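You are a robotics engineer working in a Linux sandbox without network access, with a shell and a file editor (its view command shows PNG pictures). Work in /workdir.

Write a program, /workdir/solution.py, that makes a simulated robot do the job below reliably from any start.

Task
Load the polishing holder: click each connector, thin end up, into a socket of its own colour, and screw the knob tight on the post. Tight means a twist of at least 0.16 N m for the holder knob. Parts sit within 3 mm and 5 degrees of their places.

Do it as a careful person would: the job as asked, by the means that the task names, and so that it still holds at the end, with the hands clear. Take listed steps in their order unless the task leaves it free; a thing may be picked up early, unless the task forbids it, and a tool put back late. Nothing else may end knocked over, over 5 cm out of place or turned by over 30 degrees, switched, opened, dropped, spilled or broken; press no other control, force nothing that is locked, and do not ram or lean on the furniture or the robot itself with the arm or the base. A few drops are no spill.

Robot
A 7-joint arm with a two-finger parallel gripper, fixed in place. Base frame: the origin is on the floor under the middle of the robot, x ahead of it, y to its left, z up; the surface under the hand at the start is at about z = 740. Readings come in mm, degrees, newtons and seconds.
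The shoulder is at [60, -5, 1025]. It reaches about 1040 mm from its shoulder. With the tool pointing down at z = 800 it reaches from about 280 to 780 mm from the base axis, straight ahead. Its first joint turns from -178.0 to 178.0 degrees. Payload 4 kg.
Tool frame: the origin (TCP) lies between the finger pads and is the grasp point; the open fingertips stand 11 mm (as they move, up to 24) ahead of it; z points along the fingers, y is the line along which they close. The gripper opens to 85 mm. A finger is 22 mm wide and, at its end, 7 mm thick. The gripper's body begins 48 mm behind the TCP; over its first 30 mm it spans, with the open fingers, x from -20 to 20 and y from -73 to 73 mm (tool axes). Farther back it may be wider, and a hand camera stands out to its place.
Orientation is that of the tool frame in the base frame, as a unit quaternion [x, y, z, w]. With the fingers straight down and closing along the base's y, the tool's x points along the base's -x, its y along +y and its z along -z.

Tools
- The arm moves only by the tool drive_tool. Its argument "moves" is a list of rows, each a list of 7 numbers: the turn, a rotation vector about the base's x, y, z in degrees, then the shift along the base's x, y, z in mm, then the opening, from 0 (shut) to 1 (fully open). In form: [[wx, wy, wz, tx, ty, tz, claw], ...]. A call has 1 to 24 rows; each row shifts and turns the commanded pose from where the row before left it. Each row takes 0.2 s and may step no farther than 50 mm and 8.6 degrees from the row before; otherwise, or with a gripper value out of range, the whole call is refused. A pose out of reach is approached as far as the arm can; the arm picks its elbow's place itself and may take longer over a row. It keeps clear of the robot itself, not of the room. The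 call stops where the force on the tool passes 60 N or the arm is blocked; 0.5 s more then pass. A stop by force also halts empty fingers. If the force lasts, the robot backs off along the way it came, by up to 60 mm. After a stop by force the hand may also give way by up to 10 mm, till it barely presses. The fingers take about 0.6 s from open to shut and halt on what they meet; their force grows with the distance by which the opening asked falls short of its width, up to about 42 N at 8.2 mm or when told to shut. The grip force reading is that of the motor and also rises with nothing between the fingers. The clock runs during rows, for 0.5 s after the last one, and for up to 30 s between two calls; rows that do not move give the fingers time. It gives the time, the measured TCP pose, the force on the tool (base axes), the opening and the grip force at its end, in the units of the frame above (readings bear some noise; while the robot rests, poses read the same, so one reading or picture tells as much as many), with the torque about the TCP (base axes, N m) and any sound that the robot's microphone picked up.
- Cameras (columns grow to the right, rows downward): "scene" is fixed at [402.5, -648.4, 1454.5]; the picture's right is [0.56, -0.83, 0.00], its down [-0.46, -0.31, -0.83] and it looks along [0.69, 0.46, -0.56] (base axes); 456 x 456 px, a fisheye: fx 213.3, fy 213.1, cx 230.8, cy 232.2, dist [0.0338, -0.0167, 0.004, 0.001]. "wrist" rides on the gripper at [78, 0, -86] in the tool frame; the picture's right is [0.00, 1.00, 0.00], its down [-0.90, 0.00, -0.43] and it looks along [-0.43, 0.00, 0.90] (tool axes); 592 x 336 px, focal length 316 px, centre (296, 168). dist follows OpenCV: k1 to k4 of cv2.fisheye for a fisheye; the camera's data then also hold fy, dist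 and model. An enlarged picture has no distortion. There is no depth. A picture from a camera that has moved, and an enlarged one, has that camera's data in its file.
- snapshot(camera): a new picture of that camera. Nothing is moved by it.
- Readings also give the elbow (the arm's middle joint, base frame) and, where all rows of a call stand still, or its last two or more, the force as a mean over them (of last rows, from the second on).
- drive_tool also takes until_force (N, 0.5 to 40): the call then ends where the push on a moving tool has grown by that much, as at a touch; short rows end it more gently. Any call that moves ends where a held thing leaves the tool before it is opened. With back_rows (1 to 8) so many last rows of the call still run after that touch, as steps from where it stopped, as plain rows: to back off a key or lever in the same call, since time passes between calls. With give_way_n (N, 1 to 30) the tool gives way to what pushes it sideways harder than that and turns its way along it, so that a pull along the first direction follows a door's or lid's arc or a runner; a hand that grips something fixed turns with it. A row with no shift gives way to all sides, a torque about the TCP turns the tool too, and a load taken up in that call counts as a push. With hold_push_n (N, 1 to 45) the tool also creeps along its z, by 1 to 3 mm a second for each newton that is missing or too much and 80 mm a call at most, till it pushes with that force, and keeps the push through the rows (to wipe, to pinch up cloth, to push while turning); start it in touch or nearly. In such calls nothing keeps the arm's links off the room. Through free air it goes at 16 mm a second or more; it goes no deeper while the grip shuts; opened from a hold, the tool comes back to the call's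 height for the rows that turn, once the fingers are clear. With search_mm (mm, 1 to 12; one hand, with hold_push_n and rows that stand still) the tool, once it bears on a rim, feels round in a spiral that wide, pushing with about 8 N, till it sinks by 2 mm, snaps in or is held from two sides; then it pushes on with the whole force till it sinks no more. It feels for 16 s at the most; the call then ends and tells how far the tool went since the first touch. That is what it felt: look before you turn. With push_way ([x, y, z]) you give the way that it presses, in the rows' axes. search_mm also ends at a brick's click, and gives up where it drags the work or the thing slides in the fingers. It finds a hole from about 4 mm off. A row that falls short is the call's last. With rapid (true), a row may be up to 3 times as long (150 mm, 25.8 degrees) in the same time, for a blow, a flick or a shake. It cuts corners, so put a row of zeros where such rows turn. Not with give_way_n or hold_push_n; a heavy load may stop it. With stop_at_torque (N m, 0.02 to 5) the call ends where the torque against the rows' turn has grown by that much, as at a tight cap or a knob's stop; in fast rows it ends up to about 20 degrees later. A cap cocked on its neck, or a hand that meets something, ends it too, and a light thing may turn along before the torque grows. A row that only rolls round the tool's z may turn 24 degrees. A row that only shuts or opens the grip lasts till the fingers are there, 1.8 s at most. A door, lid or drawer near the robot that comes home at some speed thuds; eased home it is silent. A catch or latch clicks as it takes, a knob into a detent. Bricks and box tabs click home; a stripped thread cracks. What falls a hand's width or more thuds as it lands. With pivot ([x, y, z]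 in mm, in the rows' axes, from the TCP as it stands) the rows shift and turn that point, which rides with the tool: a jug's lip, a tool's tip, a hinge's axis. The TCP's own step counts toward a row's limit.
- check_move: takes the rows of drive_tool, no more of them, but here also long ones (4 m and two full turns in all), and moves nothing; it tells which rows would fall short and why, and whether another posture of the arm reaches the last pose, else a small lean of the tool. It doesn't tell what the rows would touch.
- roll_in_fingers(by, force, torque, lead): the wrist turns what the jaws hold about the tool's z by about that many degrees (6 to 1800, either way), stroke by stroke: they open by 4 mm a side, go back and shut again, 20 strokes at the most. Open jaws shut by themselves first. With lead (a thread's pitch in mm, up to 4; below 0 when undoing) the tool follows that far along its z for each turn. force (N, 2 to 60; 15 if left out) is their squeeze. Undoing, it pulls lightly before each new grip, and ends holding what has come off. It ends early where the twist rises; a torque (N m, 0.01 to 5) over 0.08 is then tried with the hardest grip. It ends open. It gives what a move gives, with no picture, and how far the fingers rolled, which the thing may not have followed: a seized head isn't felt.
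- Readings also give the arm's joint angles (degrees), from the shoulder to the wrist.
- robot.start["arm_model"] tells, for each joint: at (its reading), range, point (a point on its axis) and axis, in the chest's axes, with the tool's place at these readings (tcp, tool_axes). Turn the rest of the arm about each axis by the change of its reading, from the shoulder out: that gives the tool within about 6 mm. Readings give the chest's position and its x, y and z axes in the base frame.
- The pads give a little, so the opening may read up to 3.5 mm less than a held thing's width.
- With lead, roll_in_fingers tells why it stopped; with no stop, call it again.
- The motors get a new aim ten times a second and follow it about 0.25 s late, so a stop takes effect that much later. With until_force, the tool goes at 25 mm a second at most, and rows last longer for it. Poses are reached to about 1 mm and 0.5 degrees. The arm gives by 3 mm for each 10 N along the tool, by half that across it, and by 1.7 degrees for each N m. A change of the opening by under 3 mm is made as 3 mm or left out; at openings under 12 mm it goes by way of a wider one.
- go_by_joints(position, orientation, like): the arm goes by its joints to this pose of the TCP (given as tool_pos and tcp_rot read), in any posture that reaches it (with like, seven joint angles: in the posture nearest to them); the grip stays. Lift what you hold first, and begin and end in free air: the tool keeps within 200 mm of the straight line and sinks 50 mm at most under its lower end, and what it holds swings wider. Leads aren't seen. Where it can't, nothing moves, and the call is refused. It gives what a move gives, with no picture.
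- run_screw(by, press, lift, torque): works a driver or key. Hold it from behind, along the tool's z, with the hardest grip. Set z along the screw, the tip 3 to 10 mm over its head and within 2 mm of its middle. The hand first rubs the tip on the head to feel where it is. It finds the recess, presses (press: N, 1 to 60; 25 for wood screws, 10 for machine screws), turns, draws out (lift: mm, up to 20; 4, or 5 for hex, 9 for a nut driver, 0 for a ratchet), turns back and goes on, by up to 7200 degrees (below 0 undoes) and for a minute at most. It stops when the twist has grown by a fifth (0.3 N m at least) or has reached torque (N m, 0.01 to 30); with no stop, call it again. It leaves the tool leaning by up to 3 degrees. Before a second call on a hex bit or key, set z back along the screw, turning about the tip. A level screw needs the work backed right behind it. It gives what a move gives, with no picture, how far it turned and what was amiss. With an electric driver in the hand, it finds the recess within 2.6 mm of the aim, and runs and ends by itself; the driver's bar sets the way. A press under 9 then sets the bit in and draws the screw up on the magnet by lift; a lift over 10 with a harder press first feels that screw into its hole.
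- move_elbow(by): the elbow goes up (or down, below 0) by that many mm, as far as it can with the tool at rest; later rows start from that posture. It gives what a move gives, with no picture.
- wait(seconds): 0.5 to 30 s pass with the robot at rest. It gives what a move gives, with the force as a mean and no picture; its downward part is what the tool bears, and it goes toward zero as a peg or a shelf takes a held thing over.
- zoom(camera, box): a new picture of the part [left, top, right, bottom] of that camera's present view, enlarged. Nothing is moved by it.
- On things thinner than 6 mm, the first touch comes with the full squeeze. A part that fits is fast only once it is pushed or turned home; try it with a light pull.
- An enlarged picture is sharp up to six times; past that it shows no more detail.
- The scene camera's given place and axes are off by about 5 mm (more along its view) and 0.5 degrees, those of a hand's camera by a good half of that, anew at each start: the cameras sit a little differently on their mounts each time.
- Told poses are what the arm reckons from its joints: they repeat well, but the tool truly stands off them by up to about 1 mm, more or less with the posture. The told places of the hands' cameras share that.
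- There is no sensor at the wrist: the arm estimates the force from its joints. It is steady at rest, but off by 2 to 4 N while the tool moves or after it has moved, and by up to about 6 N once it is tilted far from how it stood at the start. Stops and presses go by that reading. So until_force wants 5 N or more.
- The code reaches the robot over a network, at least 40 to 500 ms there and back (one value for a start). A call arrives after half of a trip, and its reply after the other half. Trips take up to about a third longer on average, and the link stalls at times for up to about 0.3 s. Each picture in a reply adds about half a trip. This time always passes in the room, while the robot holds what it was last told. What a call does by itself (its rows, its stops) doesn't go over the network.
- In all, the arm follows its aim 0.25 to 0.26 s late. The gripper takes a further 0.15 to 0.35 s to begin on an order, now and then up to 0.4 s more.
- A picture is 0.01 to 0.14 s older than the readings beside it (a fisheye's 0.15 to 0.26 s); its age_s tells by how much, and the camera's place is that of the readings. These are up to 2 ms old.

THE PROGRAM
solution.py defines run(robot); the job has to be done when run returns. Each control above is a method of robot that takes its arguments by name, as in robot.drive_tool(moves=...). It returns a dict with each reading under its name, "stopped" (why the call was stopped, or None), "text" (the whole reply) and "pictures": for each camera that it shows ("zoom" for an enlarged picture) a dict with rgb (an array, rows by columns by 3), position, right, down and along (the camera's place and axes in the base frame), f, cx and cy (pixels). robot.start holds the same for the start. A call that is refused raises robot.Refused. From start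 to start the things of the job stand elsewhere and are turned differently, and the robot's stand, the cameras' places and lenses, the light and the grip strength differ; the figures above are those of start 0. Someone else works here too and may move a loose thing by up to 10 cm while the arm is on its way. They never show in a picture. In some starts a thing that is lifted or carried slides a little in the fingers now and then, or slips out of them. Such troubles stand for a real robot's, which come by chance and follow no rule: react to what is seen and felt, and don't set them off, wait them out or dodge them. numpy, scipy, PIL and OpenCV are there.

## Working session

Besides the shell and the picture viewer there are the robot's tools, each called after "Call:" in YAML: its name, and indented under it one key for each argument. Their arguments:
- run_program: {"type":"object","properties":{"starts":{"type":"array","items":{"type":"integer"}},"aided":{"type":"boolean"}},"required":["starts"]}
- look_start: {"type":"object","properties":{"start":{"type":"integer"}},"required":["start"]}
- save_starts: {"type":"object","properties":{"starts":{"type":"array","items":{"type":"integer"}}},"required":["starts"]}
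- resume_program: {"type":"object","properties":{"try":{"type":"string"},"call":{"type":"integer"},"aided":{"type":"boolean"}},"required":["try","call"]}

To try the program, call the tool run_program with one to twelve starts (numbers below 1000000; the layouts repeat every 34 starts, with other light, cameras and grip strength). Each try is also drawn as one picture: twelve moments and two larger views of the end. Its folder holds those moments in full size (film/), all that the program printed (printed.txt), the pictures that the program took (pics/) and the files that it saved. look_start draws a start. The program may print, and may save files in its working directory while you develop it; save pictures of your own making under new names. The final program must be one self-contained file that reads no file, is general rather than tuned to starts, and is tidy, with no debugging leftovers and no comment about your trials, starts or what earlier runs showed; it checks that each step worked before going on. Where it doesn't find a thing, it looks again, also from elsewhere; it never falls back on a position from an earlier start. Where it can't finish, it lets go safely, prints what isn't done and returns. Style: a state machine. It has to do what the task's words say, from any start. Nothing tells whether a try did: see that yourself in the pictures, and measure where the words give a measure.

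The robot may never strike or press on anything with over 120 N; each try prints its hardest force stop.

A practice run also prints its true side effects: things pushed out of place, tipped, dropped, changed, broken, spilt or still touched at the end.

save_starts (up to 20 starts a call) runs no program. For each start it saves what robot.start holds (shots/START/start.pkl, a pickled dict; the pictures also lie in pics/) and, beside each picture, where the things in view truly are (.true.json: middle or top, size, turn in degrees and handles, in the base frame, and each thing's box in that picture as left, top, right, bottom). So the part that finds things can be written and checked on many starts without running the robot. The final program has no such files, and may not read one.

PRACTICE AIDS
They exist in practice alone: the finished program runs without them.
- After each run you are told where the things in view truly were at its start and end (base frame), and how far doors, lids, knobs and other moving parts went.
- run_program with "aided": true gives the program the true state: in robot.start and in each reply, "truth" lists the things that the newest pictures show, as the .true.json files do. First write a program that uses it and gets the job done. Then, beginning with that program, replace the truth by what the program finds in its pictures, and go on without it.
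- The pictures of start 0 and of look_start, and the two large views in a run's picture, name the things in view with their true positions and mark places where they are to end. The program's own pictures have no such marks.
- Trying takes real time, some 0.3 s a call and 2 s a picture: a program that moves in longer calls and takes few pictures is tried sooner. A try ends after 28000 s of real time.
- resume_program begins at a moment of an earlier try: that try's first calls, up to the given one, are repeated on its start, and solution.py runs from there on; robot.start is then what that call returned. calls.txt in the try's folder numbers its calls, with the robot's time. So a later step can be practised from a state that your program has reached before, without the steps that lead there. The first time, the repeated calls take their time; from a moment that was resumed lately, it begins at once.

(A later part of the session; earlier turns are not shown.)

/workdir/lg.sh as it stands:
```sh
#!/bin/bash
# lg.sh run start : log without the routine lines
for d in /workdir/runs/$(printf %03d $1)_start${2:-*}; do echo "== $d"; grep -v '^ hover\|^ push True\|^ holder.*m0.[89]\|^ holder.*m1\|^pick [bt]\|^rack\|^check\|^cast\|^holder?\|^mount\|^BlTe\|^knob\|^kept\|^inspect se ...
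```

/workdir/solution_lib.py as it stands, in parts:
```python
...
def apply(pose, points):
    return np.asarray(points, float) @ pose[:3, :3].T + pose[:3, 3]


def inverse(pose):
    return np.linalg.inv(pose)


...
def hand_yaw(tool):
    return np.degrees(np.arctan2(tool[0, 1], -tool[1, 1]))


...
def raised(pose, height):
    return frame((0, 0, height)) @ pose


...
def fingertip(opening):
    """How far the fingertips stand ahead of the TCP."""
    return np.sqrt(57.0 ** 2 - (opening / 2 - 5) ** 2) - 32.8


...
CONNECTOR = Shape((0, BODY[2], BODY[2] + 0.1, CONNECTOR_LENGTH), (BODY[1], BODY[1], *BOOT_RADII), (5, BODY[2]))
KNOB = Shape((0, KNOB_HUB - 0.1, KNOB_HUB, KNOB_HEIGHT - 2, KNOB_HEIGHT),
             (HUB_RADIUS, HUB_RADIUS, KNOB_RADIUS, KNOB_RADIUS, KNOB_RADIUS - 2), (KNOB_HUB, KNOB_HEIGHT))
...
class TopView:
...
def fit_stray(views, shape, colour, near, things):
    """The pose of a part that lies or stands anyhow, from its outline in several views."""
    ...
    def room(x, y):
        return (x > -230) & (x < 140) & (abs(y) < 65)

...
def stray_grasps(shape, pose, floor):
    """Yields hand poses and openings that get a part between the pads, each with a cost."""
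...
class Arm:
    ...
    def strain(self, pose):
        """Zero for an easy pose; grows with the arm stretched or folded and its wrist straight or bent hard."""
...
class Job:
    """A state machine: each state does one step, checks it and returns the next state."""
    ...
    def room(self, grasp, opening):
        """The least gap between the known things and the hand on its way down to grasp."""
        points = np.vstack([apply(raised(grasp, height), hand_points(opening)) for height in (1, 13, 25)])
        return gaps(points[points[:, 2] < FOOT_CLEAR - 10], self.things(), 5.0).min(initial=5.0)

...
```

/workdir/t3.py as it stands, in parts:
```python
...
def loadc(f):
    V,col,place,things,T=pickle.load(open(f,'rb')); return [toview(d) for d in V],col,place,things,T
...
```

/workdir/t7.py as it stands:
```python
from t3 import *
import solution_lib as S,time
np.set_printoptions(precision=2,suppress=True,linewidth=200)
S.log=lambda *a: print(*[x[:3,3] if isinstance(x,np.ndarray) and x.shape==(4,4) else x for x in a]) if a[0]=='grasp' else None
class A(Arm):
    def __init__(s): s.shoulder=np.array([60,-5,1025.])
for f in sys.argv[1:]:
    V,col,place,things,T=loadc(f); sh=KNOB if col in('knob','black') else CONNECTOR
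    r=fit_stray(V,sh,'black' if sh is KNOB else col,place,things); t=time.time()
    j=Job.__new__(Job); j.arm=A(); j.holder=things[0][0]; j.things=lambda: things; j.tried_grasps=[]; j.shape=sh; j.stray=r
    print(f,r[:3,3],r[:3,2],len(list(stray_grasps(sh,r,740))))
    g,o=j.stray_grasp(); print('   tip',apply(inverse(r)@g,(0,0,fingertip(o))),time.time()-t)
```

```bash
cd /workdir && sed -n 1,370p job.py
```

```text
# ----------------------------------------------------------------------- job

STATIONS = [(620, 70), (620, 290), (620, -150), (470, 180), (470, -60), (750, 70)]
HIGH, CLEAR = 1060.0, 865.0               # TCP heights over the leaflet and over the parts
FOOT_CLEAR = 822.0                        # a carried part's foot passes over all parts
SOCKET_ORDER = [0, 1, 11, 2, 10, 3, 9, 4, 8, 5, 7, 6]     # far ones first: the hand leans over the near ones
CONNECTOR_AXIS = np.linspace((0, 0, 12), (0, 0, 47), 24)
SOCKET_RIM = np.array([[5.5 * x, 6.3 * y, SOCKET[2]] for x in (-1, -0.5, 0, 0.5, 1) for y in (-1, 1)])
GRIP_HEIGHT, HOVER = 13.2, 13.5
AIM_OFFSETS = [(0, 0), (0, 0), (1.2, 0), (-1.2, 0), (0, 1.2), (0, -1.2)]
STRAY_VIEWS = [(0, 25), (-70, 0), (-55, 50), (0, 54), (55, 50), (70, 0)]     # yaw and tilt of the hand
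RAISING_TILTS = (-25, 65)
KNOB_GRIP_HEIGHT = 15.0
STROKE = 120.0
TURN_TO_SEAT = 360 * (THREAD_START - POST_SHOULDER) / THREAD_PITCH
TIGHTEN_TO, TIGHT = 0.45, 0.3             # N m, as read: well over the 0.16 asked for
MOST_TROUBLES, MOST_SEARCHES = 10, 16


class Rack:
    def __init__(self, pose, view):
        self.pose = pose
        self.colours = [view.colour(apply(pose, CONNECTOR_AXIS + place)) for place in SLOTS]

    def slots(self, *colours):
        return [slot for slot, colour in enumerate(self.colours) if colour in colours]


class Job:
    """A state machine: each state does one step, checks it and returns the next state."""

    def __init__(self, robot):
        self.arm = Arm(robot)
        self.holder, self.knob, self.racks = None, None, []
        self.socket_colours, self.filled, self.given_up = [], set(), set()
        self.shape, self.colour, self.socket = CONNECTOR, None, None      # what is being worked on
        self.in_hand, self.well_held, self.misses = None, False, 0
        self.stray, self.last_seen, self.bed, self.stood = None, None, None, None
        self.searches, self.tried_grasps = 0, []
        self.turned, self.tightenings, self.tight = 0.0, 0, False
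        self.troubles = 0

    # ---- finding things

    def station(self, place):
        return self.arm.viewpoint(np.array([*place, TABLE_Z]), 0, 24, 480)

    def survey(self):
        """Yields a picture from one station after the other, the camera staying there."""
        for place in STATIONS:
            self.arm.travel(self.station(place), HIGH)
            yield self.arm.look()

    def search(self, spot):
        return (guess for view in self.survey() for guess in spot(view))

    def view_of(self, point, yaw, tilt, distance, zoom):
        self.arm.travel(self.arm.viewpoint(point, yaw, tilt, distance), CLEAR)
        return self.arm.look(point, zoom)

    def fit_holder(self, view, guess, search=NEAR):
        blocks = knob_blocks() if self.shape is KNOB else connector_blocks(np.zeros(3))
        held = [(self.held, blocks)] if self.holding else []
        return Fit(view, lambda eye: holder_outline(eye, self.filled), guess, ON_TABLE, search, held)

    def find_holder(self):
        for guess in self.search(spot_holders):
            view = self.arm.look(guess[:3, 3], 3.0)
            fit = max((self.fit_holder(view, guess @ standing((0, 0, 0), quarter), ROUGH)
                       for quarter in (0, 90 if yaw_of(guess) < 0 else -90)), key=lambda fit: fit.match)
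            log('holder?', guess, fit)
            if fit.match > 0.65:
                return fit.pose
        raise Trouble('the holder was not found')

    def check_holder(self):
        """A view from straight above the holder, wherever it now is."""
        for _ in range(2):
            view = self.view_of(self.holder[:3, 3], yaw_of(self.holder), 22, 260, 1.8)
            fit = self.fit_holder(view, self.holder)
            log('check holder', fit)
            if fit.match > 0.7:
                self.holder = fit.pose
                return view
            self.holder = self.find_holder()
        raise Trouble('the holder does not show clearly')

    @property
    def table(self):
        return self.holder[2, 3] - HOLDER_FLOOR

    def on_table(self, pose, height=0.0):
        return raised(pose, self.table + height - pose[2, 3])

    def find_racks(self):
        poses = []
        for guess in self.search(spot_racks):
            if any((abs(apply(inverse(pose), guess[:3, 3])[:2]) < (45, 150)).all() for pose in poses):
                continue
            guess = self.on_table(guess, RACK_PLATE[2])
            fit = Fit(self.arm.look(guess[:3, 3], 2.2), rack_outline, guess, LEVEL, ROUGH, ())
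            log('rack?', guess, fit)
            if fit.match > 0.5:
                poses.append(fit.pose)
            if len(poses) == 2:
                break
        self.racks = []
        for pose in poses:
            view = self.view_of(pose[:3, 3], yaw_of(pose), 18, 240, 1.3)
            fits = [Fit(view, rack_outline, pose @ frame(shift * (SLOTS[1] - SLOTS[0])), LEVEL, NEAR, ())
                    for shift in range(-2, 3)]
            fit = max(fits, key=lambda fit: fit.match)
            if fit.match > 0.5:
                self.racks.append(Rack(fit.pose, view))
            log('rack', fit, self.racks and self.racks[-1].colours, np.array([fit.match for fit in fits]))

    def fit_knob(self, guess, zoom, reach=6.0, freedom=LEVEL):
        view = self.arm.look(apply(guess, (0, 0, 20)), zoom)
        return Fit(view, knob_outline, guess, freedom, [(0, reach, 0.75), (1, reach, 0.75), (5, 15, 5)], ())

    def find_knob(self):
        for guess in self.search(spot_knobs):
            if gaps(guess[None, :3, 3] + (0, 0, 4), self.things()) < 5:
                continue
            fit = self.fit_knob(self.on_table(guess), 6.0, 12.0)
            log('knob?', guess, fit)
            if fit.match > 0.6:
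                return fit.pose
        return None

    def things(self):
        """All that is known to stand on the table, each as a pose and its blocks."""
        things = [(self.holder, holder_blocks(self.filled) + [plate_block(HOLDER_PLATE)])]
        things += [(rack.pose, rack_blocks(rack.slots(*COLOURS)) + [plate_block(RACK_PLATE)]) for rack in self.racks]
        return things + ([] if self.knob is None else [(self.knob, knob_blocks())])

    def things_of_colour(self):
        if self.shape is KNOB:
            return [(rack.pose, [plate_block(RACK_PLATE)]) for rack in self.racks]
        sockets = [socket for socket, colour in enumerate(self.socket_colours) if colour == self.colour]
        places = [self.holder @ frame(RING[socket]) for socket in sockets if socket in self.filled]
        places += [rack.pose @ frame(SLOTS[slot]) for rack in self.racks for slot in rack.slots(self.colour)]
        return ([(self.holder, [block(RING[socket], SOCKET) for socket in sockets])]
                + [(place, connector_blocks(np.zeros(3))) for place in places])

    def room(self, grasp, opening):
        """The least gap between the known things and the hand on its way down to grasp."""
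        points = np.vstack([apply(raised(grasp, height), hand_points(opening)) for height in (1, 13, 25)])
        return gaps(points[points[:, 2] < FOOT_CLEAR - 10], self.things(), 5.0).min(initial=5.0)

    # ---- holding and carrying

    @property
    def holding(self):
        return self.in_hand is not None

    @property
    def held(self):
        """Where the part in the fingers is."""
        return self.arm.tool @ self.in_hand

    def take(self, part, least, most, well_held=False):
        """Shuts the fingers on the part at this pose; they must stop between two widths."""
        if not least < self.arm.grip(0) < most:
            raise Trouble('the fingers did not get the part')
        self.in_hand, self.well_held = inverse(self.arm.tool) @ part, well_held

    def release(self, opening):
        self.last_seen, self.in_hand = self.held[:3, 3], None
        self.arm.grip(opening)

    def carry(self, place):
        """Takes the held part to above a place, high enough to pass over all others."""
        arm = self.arm
        arm.travel(raised(place, FOOT_CLEAR - place[2, 3]) @ inverse(self.in_hand),
                   FOOT_CLEAR + arm.aim[2, 3] - apply(arm.aim, self.in_hand[:3, 3])[2])
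        if arm.opening < 3:
            raise Trouble('the part has slipped out')

    def carry_to_holder(self, place):
        """Carries the held part to above a place on the holder, and follows the holder if it was moved."""
        for _ in range(3):
            self.carry(place())
            fit = self.fit_holder(self.arm.look(self.holder[:3, 3], 1.3), self.holder)
            log(' holder', fit)
            if fit.match > 0.65:
                self.holder = fit.pose
                return
            self.holder = self.find_holder()
        raise Trouble('the holder does not show clearly')

    # ---- getting ready

    def prepare(self):
        """Turns the hand so that its camera is on the outer side."""
        self.arm.rise(HIGH + 60)
        self.arm.take_posture(self.station(STATIONS[0]))
        self.arm.cast = TopView(self.arm.look(), TABLE_Z).cast
        log('cast', self.arm.cast)
        return self.study_holder

    def study_holder(self):
        """Finds the holder, calibrates the camera on it and reads its colours."""
        holder, fits = self.find_holder(), []
        for yaw, tilt in ((0, 32), (-50, 15), (50, 15), (0, 10)):
            fits.append(self.fit_holder(self.view_of(holder[:3, 3], yaw, tilt, 230, 1.8), holder, NEAR + [(2, 4, 2)]))
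            if fits[-1].match < 0.7:
                raise Trouble('the holder is not where it was')
        mount, holder, disagreement = calibrate(fits)
        log('mount', mount, holder, disagreement, np.array([fit.match for fit in fits]))
        if disagreement > 1.0:
            raise Trouble('the views of the holder disagree')
        readings = [[fit.view.colour(apply(holder, SOCKET_RIM + place), COLOURS, None) for fit in fits] for place in RING]
        self.socket_colours = [max(COLOURS, key=reading.count) for reading in readings]
        log(self.socket_colours)
        self.holder, self.arm.mount_error = holder, twist(mount)
        self.find_racks()
        self.knob = self.find_knob()
        return self.choose

    def take_stock(self):
        """Looks anew where the holder and the racks are and what is in the racks."""
        self.arm.grip(FULL_OPENING)
        self.check_holder()
        self.find_racks()
        return self.choose

    def open_sockets(self, *colours):
        return [socket for socket in SOCKET_ORDER
                if socket not in self.filled | self.given_up and self.socket_colours[socket] in colours]

    def choose(self):
        """A connector that is missing from the racks comes first, since it may lie in the way."""
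        sockets = self.open_sockets(*COLOURS)
        if not sockets:
            return self.inspect
        missing = [colour for colour in COLOURS
                   if len(self.open_sockets(colour)) > sum(len(rack.slots(colour)) for rack in self.racks)]
        self.shape, self.colour = CONNECTOR, missing[0] if missing else self.socket_colours[sockets[0]]
        self.socket = self.open_sockets(self.colour)[0]
        return self.find_stray if missing else self.pick_from_rack

    # ---- connectors

    def socket_pose(self):
        return self.holder @ frame(RING[self.socket])

    def hover_over(self, connector):
        """Takes the open fingers to above a standing connector; returns their grasp in its frame."""
        def grasp(tilt):
            return grasp_in_part(GRIP_HEIGHT, tilt, CONNECTOR.width)

        tilt = self.arm.easiest_tilt(
            lambda tilt: [raised(end, 40) @ grasp(tilt) for end in (connector, self.socket_pose())], range(4, 30, 2), 10)
        self.arm.asked_opening = 20
        self.arm.travel(raised(connector, 45) @ grasp(tilt), CLEAR)
        return grasp(tilt)

    def take_connector(self, connector, grasp):
        self.arm.go(connector @ grasp, stride=10, until_force=12)
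        self.take(connector, 8.2, 11, well_held=True)
        self.misses = 0
        return self.carry_connector

    def pick_from_rack(self):
        rack, slot = next((rack, slot) for rack in self.racks for slot in rack.slots(self.colour))
        grasp = self.hover_over(rack.pose @ frame(SLOTS[slot]))
        view = self.arm.look(apply(rack.pose, SLOTS[slot]), 1.5)
        fit = Fit(view, rack_outline, rack.pose, LEVEL, NEAR, ())
        log('pick', self.colour, self.socket, fit, self.arm.reading['joint angles'], rack.colours)
        if fit.match < 0.5 or view.colour(apply(fit.pose, CONNECTOR_AXIS + SLOTS[slot])) != self.colour:
            raise Trouble('the connector is not where it was')
        rack.pose, rack.colours[slot] = fit.pose, None
        return self.take_connector(rack.pose @ frame(SLOTS[slot]), grasp)

    def carry_connector(self):
        self.carry_to_holder(self.socket_pose)
        return self.aim_connector

    def measure_connector(self):
        """Updates how the connector sits in the fingers; returns whether it has slid."""
        fit = fit_held_connector(self.arm.look(apply(self.held, (0, 0, 25)), 3.3), self.held)
        shift, spin = difference(self.held, fit.pose)
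        log(' hover', fit.id, shift, spin, round(fit.match, 2), self.arm.opening, self.arm.reading['gripper_force'], true_near(self.arm, fit.pose, 'connector'))
        if fit.match < 0.6:
            raise Trouble('the connector does not show clearly in the fingers')
        self.in_hand = inverse(self.arm.tool) @ fit.pose
        return np.linalg.norm(shift) > 2.0 or np.linalg.norm(spin) > 3.0

    def aim_connector(self):
        """Measures the connector just over its socket, where the socket's floor sets off its foot."""
        arm = self.arm
        eye = apply(inverse(self.in_hand) @ arm.mount, (0, 0, 0))
        hover = self.socket_pose() @ frame((eye[0] / eye[2] * (HOVER + 1.5 - SOCKET[2]) - BODY[0], 0, HOVER))
        arm.go(raised(hover, FOOT_CLEAR - hover[2, 3]) @ inverse(self.in_hand))
        arm.go(hover @ inverse(self.in_hand), stride=10, until_force=8)
        return self.gauge_connector if self.measure_connector() else self.push_connector

    def gauge_connector(self):
        """One picture leaves open how far the foot is from the camera; a touch on the holder's plate tells."""
        def corner():
            return self.holder @ frame((-50, np.copysign(50, RING[self.socket][1]), 0))

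        arm = self.arm
        self.misses += 1
        if self.misses >= len(AIM_OFFSETS):
            return self.lay_stray
        self.carry_to_holder(corner)
        self.measure_connector()
        arm.go(raised(corner(), 25) @ inverse(self.in_hand), stride=10, until_force=8)
        if not arm.touch_down(36):
            raise Trouble('the connector did not touch the plate')
        sight = self.held[:3, 3] - apply(arm.tool @ arm.mount, (0, 0, 0))
        log(' gauge', corner()[2, 3] - self.held[2, 3])
        self.in_hand = inverse(arm.tool) @ frame(sight * (corner()[2, 3] - self.held[2, 3]) / sight[2]) @ self.held
        arm.go(raised(arm.aim, 12))
        self.measure_connector()
        hand = inverse(self.in_hand)
        lowest = apply(hand, [(x, 0, fingertip(arm.opening)) for x in (-11, 11)])[:, 2].min()
        log(' gauged', lowest, np.degrees(np.arcsin(hand[0, 2])))
        if not (10 < lowest < 21 and -3 < np.degrees(np.arcsin(hand[0, 2])) < 33):
            return self.lay_stray
        self.carry(self.socket_pose())
        return self.aim_connector

    def push_connector(self):
        """Pushes in small steps, keeping the side force low, till the connector clicks."""
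        arm, socket = self.arm, self.socket_pose()
        arm.go(socket @ frame((*AIM_OFFSETS[self.misses], HOVER - 2)) @ inverse(self.in_hand), stride=5)
        rest = arm.force
        inward = -turn('z', bearing_of(socket))[:, 0]
        arm.touch_down(14)
        trace = []
        for _ in range(14):
            load, height = arm.force - rest, self.held[2, 3] - socket[2, 3]
            trace.append('%.1f@%.1f' % (load[2], height))
            on_rim = load[2] > 11 and height > SOCKET[2] - 0.4
            if arm.heard('snap', 'click') or on_rim or load[2] > 32 or height < -3:
                break
            arm.drive([arm.row(0.7 * inward + (*np.clip(0.25 * load[:2], -1, 1), -3)), arm.row(), arm.row()])
        clicked = arm.heard('snap', 'click')
        log(' push', clicked, *trace, load)
        arm.unload()
        if not clicked:
            return self.gauge_connector
        self.filled.add(self.socket)
        self.searches, self.tried_grasps = 0, []
        self.release(13)
        arm.go(raised(arm.aim, 42), stride=14)
        return self.choose

    def inspect(self):
        """Each socket that has clicked must show its connector."""
        self.arm.asked_opening = FULL_OPENING
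        views = [self.check_holder(), self.view_of(self.holder[:3, 3], yaw_of(self.holder), 8, 260, 1.8)]
        empty = {socket for socket in self.filled if all(
            view.colour(apply(self.holder, CONNECTOR_AXIS + RING[socket])) != self.socket_colours[socket]
            for view in views)}
        log('inspect', empty)
        if empty and self.shape is CONNECTOR:
            self.filled -= empty
            raise Trouble('a connector is missing from its socket')
        self.shape, self.colour = KNOB, 'black'
        if self.turned > 0 and self.fit_knob(self.knob_on_post(), 4.0, freedom=ON_TABLE).match > 0.6:
            return self.regrip_knob
        return self.find_stray if self.knob is None else self.pick_knob

    # ---- a part that was dropped, or has to be taken anew

    def stray_places(self):
```

```bash
cd /workdir && sed -n 370,710p job.py
```

```text
    def stray_places(self):
        """Yields places where the missing part may be: near where it was last, then on the holder, then anywhere."""
        holder = self.holder[:3, 3]
        near = holder if self.last_seen is None else self.last_seen

        def spot(view):
            places = spot_strays(view, self.shape, self.colour, self.things_of_colour(), self.things())
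            log('strays?', *places)
            return sorted(places, key=lambda place: np.linalg.norm(place - near))

        yield from spot(self.view_of(np.array([*near[:2], TABLE_Z]), 0, 22, 300, 1.0))
        yield from spot(self.view_of(holder, 0, 22, 300, 1.8))
        yield from self.search(spot)
        yield holder

    def locate_stray(self):
        tried = []
        for place in self.stray_places():
            if all(np.linalg.norm(place - old) > 15 for old in tried):
                tried.append(place)
                bearing = bearing_of(frame(place)) + (0, 15, -15)[self.searches % 3]
                views = [self.view_of(place, bearing + yaw, tilt, 260, 2.2) for yaw, tilt in STRAY_VIEWS
                         if self.arm.strain(self.arm.viewpoint(place, bearing + yaw, tilt, 260)) < 30]
                keep('carve', views, self.colour, place, self.things(), self.arm.robot.truth)
                pose = fit_stray(views, self.shape, self.colour, place, self.things()) if len(views) >= 3 else None
                log('carved', len(views), pose is not None and (pose[:3, 3], pose[:3, 2], true_near(self.arm, frame(apply(pose, (0, 0, self.shape.length / 2))), 'knob' if self.shape is KNOB else 'connector', 0)))
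                if pose is not None:
                    return pose
        return None

    def find_stray(self):
        """Finds the part, and tells from how it lies what brings it nearer to standing on the table."""
        if self.searches > MOST_SEARCHES:
            if self.shape is KNOB:
                return self.withdraw
            self.given_up.add(self.socket)
            self.searches = 0
            return self.choose
        self.arm.grip(FULL_OPENING)
        self.stray = self.locate_stray()
        self.searches += 1
        if self.stray is None:
            self.searches += MOST_SEARCHES // 3
            raise Trouble(f'a {self.colour} part was not found')
        way, foot = self.stray[:3, 2], self.stray[:3, 3]
        self.last_seen = foot
        if way[2] > 0.97 and foot[2] < self.table + 3:
            if self.shape is KNOB:
                self.knob, self.bed = self.on_table(frame(foot)), None
                return self.pick_knob
            if self.stood is not None and np.linalg.norm(foot - self.stood[:3, 3]) < 15:
                return self.pick_from_table
        if self.bed is not None and np.linalg.norm((foot - self.bed[:3, 3])[:2]) < 30:
            if way @ self.bed[:3, 0] > 0.94 or way[2] < -0.97:
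                return self.raise_stray
        return self.fetch_stray

    def find_bed(self):
        """A free place on the table where the hand can lean far over."""
        def cost(rated):
            crowding, bed = rated
            poses = [bed @ grasp_in_part(5, tilt, CONNECTOR.width) for tilt in (0, *RAISING_TILTS)]
            aside = degrees_apart(yaw_of(bed), bearing_of(bed))
            return crowding + 0.05 * (sum(map(self.arm.strain, poses)) + max(0, abs(aside - 80) - 30))

        beds = spot_beds(list(self.survey()))
        if not beds:
            raise Trouble('there is no room to put a part down')
        log('bed', len(beds), min(beds, key=cost)[1], cost(min(beds, key=cost)))
        return self.on_table(min(beds, key=cost)[1])

    def stray_grasp(self):
        """The pose and opening that take the stray part firmly, with room around the fingers."""
        best = np.inf, None, None
        for cost, grasp, opening in sorted(stray_grasps(self.shape, self.stray, self.table), key=lambda g: g[0])[:1500]:
            cost += 0.2 * self.arm.strain(raised(grasp, 40))
            cost += 8 * sum(np.linalg.norm(old[:3, 3] - grasp[:3, 3]) < 5 for old in self.tried_grasps)
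            if cost < best[0]:
                cost += 6 * max(0, 1.7 - self.room(grasp, opening))
                best = min(best, (cost, grasp, opening), key=lambda g: g[0])
        if best[1] is None:
            raise Trouble('there is no way to take the part')
        log('grasp', best[0], best[1], best[1][:3, 2], best[2], self.room(*best[1:]))
        return best[1:]

    def fetch_stray(self):
        arm = self.arm
        if self.bed is None:
            self.bed = self.find_bed()
        grasp, arm.asked_opening = self.stray_grasp()
        self.tried_grasps.append(grasp)
        arm.travel(raised(grasp, 70), CLEAR)
        if arm.touch_down(70):
            arm.go(raised(arm.aim, 1))
        log(' down', arm.tool[2, 3] - grasp[2, 3])
        self.take(self.stray, 3, self.shape.width + 5)
        self.tried_grasps.pop()
        arm.go(raised(arm.aim, 70), stride=10, until_force=10)
        return self.lay_stray

    def set_down(self, axes, place):
        """Lowers the held part, with the hand in these axes, till its foot is over place and the table is touched."""
        arm = self.arm
        part = apply(self.in_hand, self.shape.surface) @ axes.T
        fingers = hand_points(arm.opening) @ axes.T
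        foot = axes @ self.in_hand[:3, 3]
        pose = frame(place - (*foot[:2], min(part[:, 2].min(), fingers[:, 2].min())), axes)
        arm.travel(raised(pose, 18), pose[2, 3] + FOOT_CLEAR - TABLE_Z)
        if arm.opening < 3:
            raise Trouble('the part has slipped out')
        if not arm.touch_down(28):
            raise Trouble('the part did not touch the table')
        log(' set down', arm.tool[2, 3] - pose[2, 3], arm.opening, arm.reading['joint angles'], arm.reading['elbow'])
        arm.unload()

    def lay_stray(self):
        """Puts the held part on the bed: lying along it, or a knob on its end if it is nearly so."""
        self.well_held = False
        if self.bed is None:
            self.bed = self.find_bed()
        on_end = self.shape is KNOB and abs(self.held[2, 2]) > 0.7
        goal = np.array([0, 0, np.sign(self.held[2, 2])]) if on_end else self.bed[:3, 0]
        yaws = [yaw for yaw in yaw_of(self.bed) + np.array([0, 90, -90, 180])
                if degrees_apart(yaw, bearing_of(self.bed)) < 140]
        axes = max((hand_axes(yaw, tilt) for yaw in yaws for tilt in range(-25, 26, 5)),
                   key=lambda axes: goal @ axes @ self.in_hand[:3, 2])
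        self.set_down(axes, self.bed[:3, 3])
        self.release(self.shape.width + 11)
        self.arm.rise(CLEAR)
        return self.find_stray

    def raise_stray(self):
        """Gives the part a quarter turn: from its head onto its side, or from its side onto its foot."""
        arm, way = self.arm, self.stray[:3, 2]
        yaw = yaw_of(self.bed) if way[2] < -0.7 else np.degrees(np.arctan2(way[1], way[0]))
        middle = apply(self.stray, (0, 0, np.mean(self.shape.handle)))
        place = self.on_table(standing(middle, yaw))
        grasp = place @ grasp_in_part(max(0, middle[2] - self.table - 11), RAISING_TILTS[0], self.shape.width)
        arm.asked_opening = self.shape.width + 13
        arm.travel(raised(grasp, 12), CLEAR)
        if arm.touch_down(14):
            arm.go(raised(arm.aim, 1))
        self.take(self.stray, self.shape.width - 3, self.shape.width + 4)
        broad_side = arm.opening > BODY[0] + BODY[1]
        log(' raising', arm.opening, arm.tool[2, 3] - grasp[2, 3])
        arm.go(raised(arm.aim, 70))
        self.set_down(hand_axes(yaw, RAISING_TILTS[1]), self.bed[:3, 3])
        quarter = 0 if broad_side else -90 * np.sign(np.sin(np.radians(yaw - bearing_of(self.bed))))
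        self.stood = standing(self.bed[:3, 3], yaw + quarter)
        self.release(self.shape.width + 21)
        arm.go(raised(arm.aim, 70), frame(self.bed[:3, 3] + (0, 0, 130), hand_axes(yaw, 10)))
        return self.find_stray

    def pick_from_table(self):
        connector = self.on_table(standing(apply(self.stray, (0, 0, 20)), yaw_of(self.stood)))
        grasp = self.hover_over(connector)
        fit = Fit(self.arm.look(apply(connector, (0, 0, 25)), 4.0), connector_outline, connector, LEVEL,
                  [(0, 3, 0.3), (1, 3, 0.3), (5, 10, 5)], ())
        log('pick standing', connector, fit)
        if fit.match < 0.5:
            raise Trouble('the connector is not where it was')
        self.stood = self.bed = None
        return self.take_connector(fit.pose, grasp)

    # ---- the knob

    def knob_on_post(self):
        height = max(POST_SHOULDER, THREAD_START - THREAD_PITCH * self.turned / 360)
        return standing(apply(self.holder, (0, 0, height)), bearing_of(self.holder))

    def pick_knob(self):
        def grasp(knob, yaw, tilt):
            return standing(knob[:3, 3], yaw) @ grasp_in_part(KNOB_GRIP_HEIGHT, tilt, KNOB.width)

        arm, knob, post = self.arm, self.knob, self.knob_on_post()
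        self.knob, self.last_seen, self.turned = None, knob[:3, 3], 0.0
        yaw = max(bearing_of(knob) + np.array([0, 30, -30, 60, -60, 90]),
                  key=lambda yaw: self.room(grasp(knob, yaw, 12), 50))
        tilt = arm.easiest_tilt(lambda tilt: [raised(grasp(knob, yaw, tilt), 40), raised(grasp(post, yaw_of(post), tilt), 40)],
                                range(10, 32, 2), 12)
        arm.asked_opening = 50
        arm.travel(raised(grasp(knob, yaw, tilt), 55), CLEAR)
        for _ in range(2):
            fit = self.fit_knob(knob, 3.0)
            log('knob', tilt, fit)
            if fit.match < 0.5:
                raise Trouble('the knob is not where it was')
            knob = fit.pose
            arm.go(grasp(knob, yaw, tilt), stride=10, until_force=12)
        self.take(standing(knob[:3, 3], yaw), 27, 35)
        return self.set_knob

    def set_knob(self):
        """Sets the knob over the end of the post, the hand turned back for the first stroke."""
        def post():
            return standing(apply(self.holder, (0, 0, POST_TOP)), bearing_of(self.holder) + STROKE / 2)

        arm = self.arm
        self.carry_to_holder(post)
        fit = self.fit_knob(self.held, 3.0, freedom=np.array([3, 1, 0, 0, 0, 15]))
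        slid = np.linalg.norm(fit.pose[:3, 3] - self.held[:3, 3])
        log(' held knob', fit.id, slid, fit.match, true_near(arm, self.held, 'knob', 14))
        if slid > 2.5 or fit.match < 0.45:
            raise Trouble('the knob has slid in the fingers')
        arm.go(raised(post(), 3) @ inverse(self.in_hand), stride=10, until_force=8)
        arm.touch_down(14)
        log(' set', apply(inverse(post()), self.held[:3, 3]))
        if not -5.5 < self.held[2, 3] - post()[2, 3] < -1.5:
            raise Trouble('the knob did not go over the post')
        self.last_seen, self.in_hand = self.held[:3, 3], None
        return self.screw_knob

    def swing(self, degrees, **options):
        """Turns the hand about the post; clockwise it follows the thread down."""
        arm, rows = self.arm, []
        count = int(np.ceil(max(abs(degrees) / 8, 1)))
        spin, radius = (0, 0, degrees / count), arm.aim[:3, 3] - self.holder[:3, 3]
        for _ in range(count):
            turned = turn('z', spin[2]) @ radius
            rows.append(arm.row(turned - radius + (0, 0, THREAD_PITCH * min(0, spin[2]) / 360), spin))
            radius = turned
        return arm.drive(rows + [arm.row()] * 2, **options)

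    def regrip_knob(self, then=None):
        """Goes back with open fingers and takes the knob again, as upright as the arm's reach allows."""
        def grasp(yaw, tilt):
            return knob @ standing((0, 0, 0), yaw) @ grasp_in_part(KNOB_GRIP_HEIGHT, tilt, KNOB.width)

        arm, knob = self.arm, self.knob_on_post()
        tilt = arm.easiest_tilt(lambda tilt: [grasp(side * STROKE / 2, tilt) for side in (-1, 0, 1)], range(0, 32, 2), 0)
        arm.grip(42)
        if arm.aim[2, 3] > CLEAR:
            arm.travel(raised(grasp(STROKE / 2, tilt), 25), CLEAR)
        else:
            self.swing(yaw_of(knob) + STROKE / 2 - hand_yaw(arm.aim))
        arm.go(grasp(STROKE / 2, tilt), stride=10)
        if not 27 < arm.grip(0) < 35:
            raise Trouble('the knob is not on the post')
        return then or self.screw_knob

    def screw_knob(self):
        start = hand_yaw(self.arm.tool)
        stopped = self.swing(-STROKE, stop_at_torque=0.35)
        self.turned += start - hand_yaw(self.arm.tool)
        if stopped: log(' stroke', round(self.turned), stopped)
        if self.turned > TURN_TO_SEAT + 900:
            self.turned = 0.0
            raise Trouble('the knob does not take the thread')
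        return self.regrip_knob(self.tighten_knob if stopped else self.screw_knob)

    def tighten_knob(self):
        """Turns on by degrees; the twist is what the wrist is rid of when the fingers open."""
        arm = self.arm
        rest = arm.steady_torque()
        trace = []
        for _ in range(25):
            self.swing(-1.0)
            self.turned += 1.0
            trace.append(arm.torque - rest)
            if arm.torque - rest > TIGHTEN_TO:
                break
        loaded = arm.steady_torque()
        arm.grip(42)
        twisted = loaded - arm.steady_torque()
        log(' tighten', len(trace), np.array(trace[-6:]), round(twisted, 2), round(self.turned))
        self.tight = twisted > TIGHT and self.turned > TURN_TO_SEAT - 360
        self.tightenings += 1
        if not self.tight and self.tightenings % 5 == 0:
            raise Trouble('the knob does not get tight')
        return self.withdraw if self.tight else self.regrip_knob

    # ---- troubles and the end

    def clear_hand(self):
        """Notes a part that has slipped out, lets go of what is not meant to be held, and rises."""
        arm = self.arm
        if self.holding and arm.opening < 3:
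            self.release(13)
        if not self.holding and arm.asked_opening == 0:
            arm.grip(max(13, arm.opening + 5))
        arm.rise(CLEAR + 20)
        if degrees_apart(arm.reading['joint angles'][0], bearing_of(arm.tool)) > 80:
            arm.rise(HIGH)
            arm.take_posture(self.station(STATIONS[0]))

    def recover(self):
        self.clear_hand()
        if self.holder is None:
            return self.prepare
        if not self.holding:
            return self.take_stock
        return self.gauge_connector if self.well_held else self.lay_stray

    def put_down(self):
        self.clear_hand()
        if self.holding:
            self.lay_stray()
        return self.withdraw

    def withdraw(self):
        """Lets go, not before a held part is down, and takes the hand clear."""
        if self.holding:
            self.arm.touch_down(self.arm.aim[2, 3] - TABLE_Z)
            self.release(self.shape.width + 5)
        self.clear_hand()
        self.arm.rise(CLEAR + 80)
        return self.report

    def report(self):
        missing = len(RING) - len(self.filled)
        if missing:
            print(f'Not done: {missing} of {len(RING)} connectors are not clicked into their sockets.')
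        if not self.tight:
            print('Not done: the knob is not screwed tight.')
        if self.tight and not missing:
            print('Done: all connectors are clicked in and the knob is tight.')
        log('END', len(self.filled), self.tight, self.arm.reading['clock'])

    def after_trouble(self, state):
        self.troubles += 1
        ending = {self.put_down: self.withdraw, self.withdraw: self.report}
        return ending.get(state, self.recover if self.troubles <= MOST_TROUBLES else self.put_down)


def run(robot):
    job = Job(robot)
    state = job.prepare
    while state:
        try:
            state = state()
        except (Trouble, robot.Refused) as trouble:
            print(f'{state.__name__}: {trouble}')
            log('TROUBLE', state.__name__, trouble, job.arm.reading['clock'], job.arm.reading['tool_pos'], job.arm.reading['joint angles'], job.arm.opening)
            state = job.after_trouble(state)
```

```bash
cd /workdir && cat t3.py t4.py; ls runs | tail -30; ls runs/*/carve*.pkl | wc -l; time python3 t7.py runs/018_start17/carve1.pkl; python3 t3.py runs/018_start17/carve1.pkl; ./lg.sh 18 17
```

```text
from show import *
from solution_lib import *
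import sys
def loadc(f):
    V,col,place,things,T=pickle.load(open(f,'rb')); return [toview(d) for d in V],col,place,things,T
if __name__=='__main__':
    V,col,place,things,T=loadc(sys.argv[1]); print(col,place,[t for t in T if 'connector' in t['name'] and t['tilt']>5])
    sheet([im for v in V for im in (v.rgb[...,::-1],np.dstack([v.mask(col,place)*255]*3).astype(np.uint8))],4)
from t3 import *
import solution_lib as S,time
np.set_printoptions(precision=2,suppress=True,linewidth=200)
L=[]
S.log=lambda *a:L.append(a[1])
for f in sys.argv[1:]:
    V,col,place,things,T=loadc(f); t=time.time(); L.clear()
    sh=KNOB if col in('knob','black') else CONNECTOR
    if things and sh is KNOB: col='black'
    r=fit_stray(V,sh,col,place,things)
    if r is not None:
        m=apply(r,(0,0,sh.length/2)); tt=min([t for t in T if ('knob' if sh is KNOB else 'connector') in t['name']],key=lambda t:np.linalg.norm(t['centre']-m))
        print(f[5:],col,*L,tt['centre']-m,round(np.degrees(np.arccos(r[2,2]))),tt['tilt'],round(time.time()-t,1))
    else: print(f,None,*L)
013_start3
013_start4
013_start5
014_start9
015_start10
015_start13
015_start14
015_start22
015_start28
015_start5
015_start6
015_start7
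015_start8
016_start10
016_start3
016_start5
017_start1
017_start10
018_start15
018_start16
018_start17
018_start18
018_start19
018_start20
018_start21
018_start23
018_start24
018_start25
019_start20
020_start20
40
runs/018_start17/carve1.pkl [699.79 220.68 745.9 ] [ 0.    1.   -0.04] 1852
grasp 28.794559825756785 [699.81 232.67 764.8 ] [ 0.  0. -1.] 18 -2.5500133431465883
   tip [-2.33  4.08 12.18] 3.739532470703125
teal [701.10344828 238.34482759 752.        ] [{'name': 'teal connector', 'centre': [700.0, 247.0, 744.0], 'size': [9.0, 7.0, 49.0], 'yaw': 1.0, 'tilt': 90, 'foot_top_z': [740.0, 747.0]}]
== /workdir/runs/018_start17
TROUBLE carry_connector stopped in row 10: the held thing left the tool; the commanded pose is now the measured one 103.8 [703, 127, 858] [10, 49, -5, 65, 9, 55, -25] 0.0
strays? [701.1  238.34 752.  ]
stray fit [0.89 0.89 0.89 0.89 0.36 0.44 0.34 0.34]
carved 6 (array([699.67, 220.79, 748.36]), array([ 0.01,  1.  , -0.09])) true [ 0.2   1.72 -2.07] tilt 90
bed (470.0 380.0 740.0 y90.0)
grasp 19.037980045468338 (699.7 223.8 770.6 y-90.3) [ 0.  0. -1.] (18, np.float64(-0.4574434456975496))
 down None 1.961618925870539
TROUBLE fetch_stray the fingers did not get the stray connector 210.6 [699, 223, 771] [8, 70, -37, 44, 36, 73, 55] 0.0
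strays? [700.2  241.13 752.  ]
stray fit [0.84 0.84 0.84 0.84 0.42 0.42 0.39 0.39]
carved 6 (array([699.64, 220.52, 749.16]), array([ 0.01,  0.99, -0.11])) true [ 0.23  2.02 -2.46] tilt 90
grasp 10.104909046823561 (699.8 253.3 768.2 y-90.3) [ 0.  0. -1.] (13, np.float64(1.3280731126133105))
 down None -0.6230128478324559
 laid False 6.285527947734415 4.880205518212733 8.8
strays? [470.14 401.92 752.  ]
stray fit [0.81 0.81 0.77 0.77 0.39 0.43 0.38 0.43]
carved 6 (array([469.45, 380.64, 747.78]), array([ 0.01,  1.  , -0.1 ])) true [-0.58  1.88 -1.38] tilt 90
 raising 9.2 [ 0.12 -0.22  0.17] [36, 78, -57, 45, 64, 100, 14]
 standing [-0.08 -0.25 -0.52] [-32, 106, -79, 107, 78, 24, 33]
strays? [469.24 380.86 752.  ]
stray fit [0.76 0.76 0.76 0.76 0.43 0.39 0.3  0.41]
carved 6 (array([469.74, 379.89, 740.1 ]), array([-0.01,  0.  ,  1.  ])) true [-0.5   1.05  0.3 ] tilt 0
pick standing (469.5 379.9 740.0 y89.7) [#49 (469.4 380.3 740.0 y88.4) m0.95 n105]
 held knob 86 [-0.11  0.16  0.   -0.   -0.    7.02] 0.8918918918918919 true [1.53 0.08 0.6 ] tilt 0
 set [ 0.01 -0.1  -3.39]
 stroke 177 stopped in row 8: the torque grew by the amount asked; the commanded pose is now the measured one
 tighten [-0.07  0.03 -0.03 -0.   -0.1  -0.12 -0.27 -0.24 -0.23 -0.34 -0.39 -0.39 -0.38 -0.29 -0.32 -0.26 -0.15 -0.1  -0.1  -0.07 -0.07 -0.17 -0.14 -0.22 -0.07] 0.0325 [([663.0, 110.0, 772.0
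 stroke 2149 stopped in row 4: the torque grew by the amount asked; the commanded pose is now the measured one
 tighten [0.26 0.24 0.29 0.29 0.3  0.38 0.34 0.31 0.37 0.34 0.47] 0.24999999999999997 [([663.0, 110.0, 772.0], -97.0, 0), ([663.0, 110.0, 808.0], 111.0, 0)]
 stroke 2161 stopped in row 2: the torque grew by the amount asked; the commanded pose is now the measured one
 tighten [0.3  0.38 0.34 0.35 0.53] 0.48499999999999993 [([663.0, 110.0, 772.0], -97.0, 0), ([663.0, 110.0, 808.0], 111.0, 0)]
END 12 True 1182.9
real	0m5.662s
user	0m5.681s
sys	0m0.116s
```

View /workdir/v/m.png

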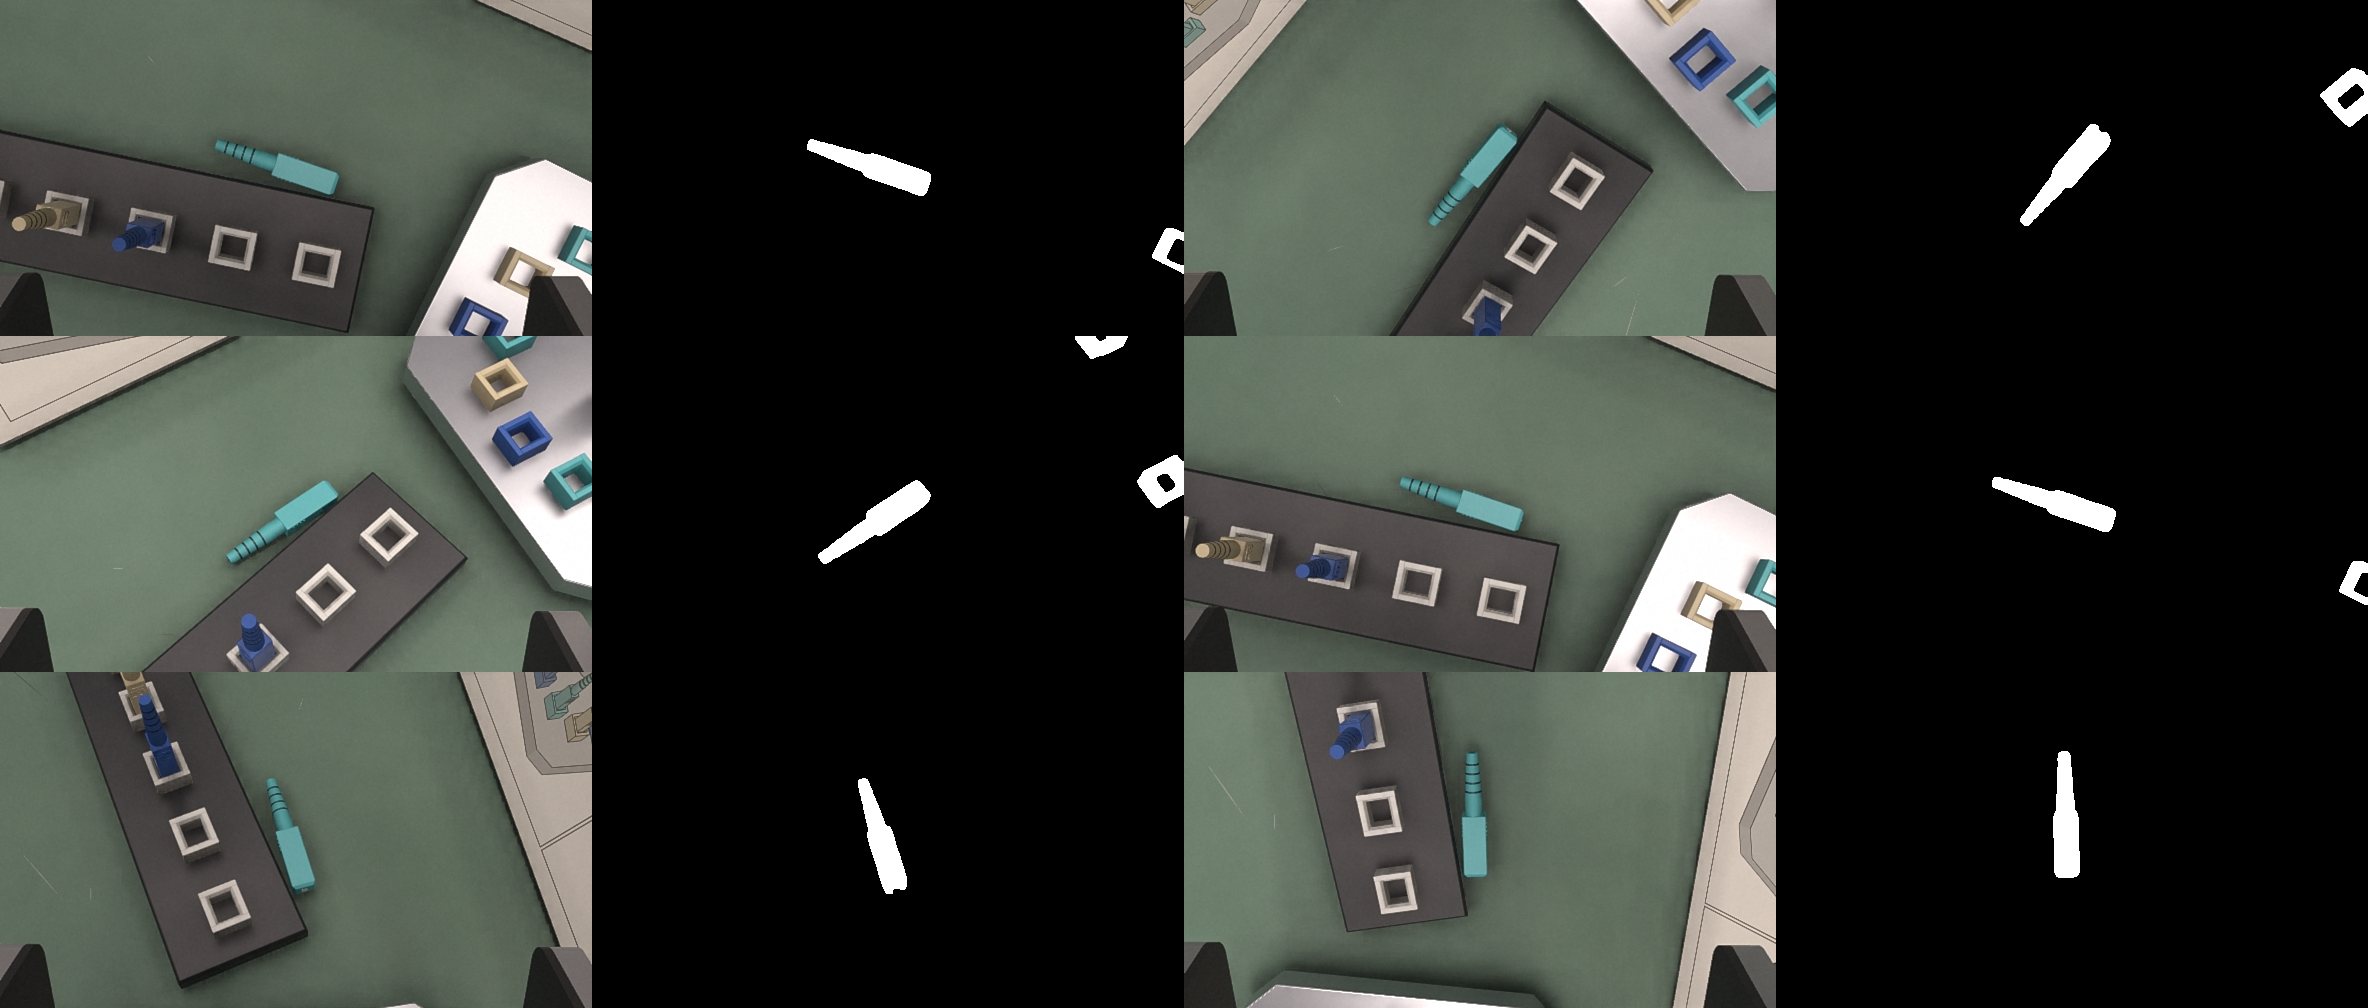

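```bash
cd /workdir && cat > t10.py <<'EOF'
from t3 import *
import solution_lib as S,time
np.set_printoptions(precision=2,suppress=True,linewidth=200)
S.log=lambda *a: None
class A(Arm):
    def __init__(s): s.shoulder=np.array([60,-5,1025.])
f=sys.argv[1]
V,col,place,things,T=loadc(f); sh=KNOB if col in('knob','black') else CONNECTOR
r=fit_stray(V,sh,'black' if sh is KNOB else col,place,things)
j=Job.__new__(Job); j.arm=A(); j.holder=things[0][0]; j.things=lambda: things; j.tried_grasps=[]; j.shape=sh; j.stray=r
print(j.table, r[:3,3], r[:3,2])
G=sorted(stray_grasps(sh,r,j.table),key=lambda g:g[0])
out=[]
for c,g,o in G:
    rm=j.room(g,o); st=j.arm.strain(raised(g,40))
    out.append((c+0.2*st+6*max(0,1.7-rm),c,rm,st,o,apply(inverse(r)@g,(0,0,fingertip(o))),g[:3,2],hand_yaw(g),apply(g,(0,0,fingertip(o)))[2]))
out.sort(key=lambda o:o[0])
for o in out[:12]: print(*[np.round(v,2) for v in o])
print('roomy')
for o in [o for o in out if o[2]>0][:12]: print(*[np.round(v,2) for v in o])
EOF
python3 t10.py runs/018_start17/carve1.pkl
```

```text
740.0363318446468 [699.79 220.68 745.9 ] [ 0.    1.   -0.04]
28.79 3.29 -2.55 0 18 [-2.33  4.08 12.18] [ 0.  0. -1.] 89.89 740.74
28.81 3.31 -2.55 0 18 [-2.27  3.98 15.18] [ 0.  0. -1.] 89.89 740.74
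28.85 3.35 -2.55 0 18 [-2.38  4.18  9.19] [ 0.  0. -1.] 89.89 740.74
28.97 3.47 -2.55 0 18 [-2.21  3.87 18.17] [ 0.  0. -1.] 89.89 740.74
29.15 3.65 -2.55 0 18 [-2.33  4.08 12.18] [ 0.  0. -1.] -90.11 740.74
29.15 3.65 -2.55 0 18 [-2.44  4.28  6.19] [ 0.  0. -1.] 89.89 740.74
29.16 3.66 -2.55 0 18 [-2.27  3.98 15.18] [ 0.  0. -1.] -90.11 740.74
29.16 4.39 -2.43 0 18 [-1.73  3.04 24.14] [ 0.  0. -1.] 89.89 741.46
29.2 3.7 -2.55 0 18 [-2.38  4.18  9.19] [ 0.  0. -1.] -90.11 740.74
29.22 5.15 -2.31 0 18 [-1.73  3.04 27.14] [ 0.  0. -1.] 89.89 741.35
29.32 3.84 -2.55 0 18 [-1.73  3.04 21.14] [ 0.  0. -1.] 89.89 741.58
29.32 3.82 -2.55 0 18 [-2.21  3.87 18.17] [ 0.  0. -1.] -90.11 740.74
roomy
47.9 16.02 0.14 112.63 18 [ 0.03 -0.05  9.  ] [-0.17  0.   -0.98] 89.89 745.61
48.26 16.38 0.14 112.63 18 [ 0.03 -0.05  9.  ] [-0.17  0.   -0.98] -90.11 745.61
48.45 17.82 0.26 109.89 18 [ 0.03 -0.05  6.  ] [-0.17  0.   -0.98] 89.89 745.73
48.8 18.17 0.26 109.89 18 [ 0.03 -0.05  6.  ] [-0.17  0.   -0.98] -90.11 745.73
48.86 15.72 0.02 115.4 18 [ 0.03 -0.05 12.  ] [-0.17  0.   -0.98] 89.89 745.5
49.22 16.08 0.02 115.4 18 [ 0.03 -0.05 12.  ] [-0.17  0.   -0.98] -90.11 745.5
51.97 22.59 0.38 107.18 18 [ 0.03 -0.05  3.  ] [-0.17  0.   -0.98] 89.89 745.85
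52.33 22.94 0.38 107.18 18 [ 0.03 -0.05  3.  ] [-0.17  0.   -0.98] -90.11 745.85
59.17 31.03 0.49 104.5 18 [ 0.03 -0.05 -0.  ] [-0.17  0.   -0.98] 89.89 745.97
59.52 31.38 0.49 104.5 18 [ 0.03 -0.05 -0.  ] [-0.17  0.   -0.98] -90.11 745.97
```

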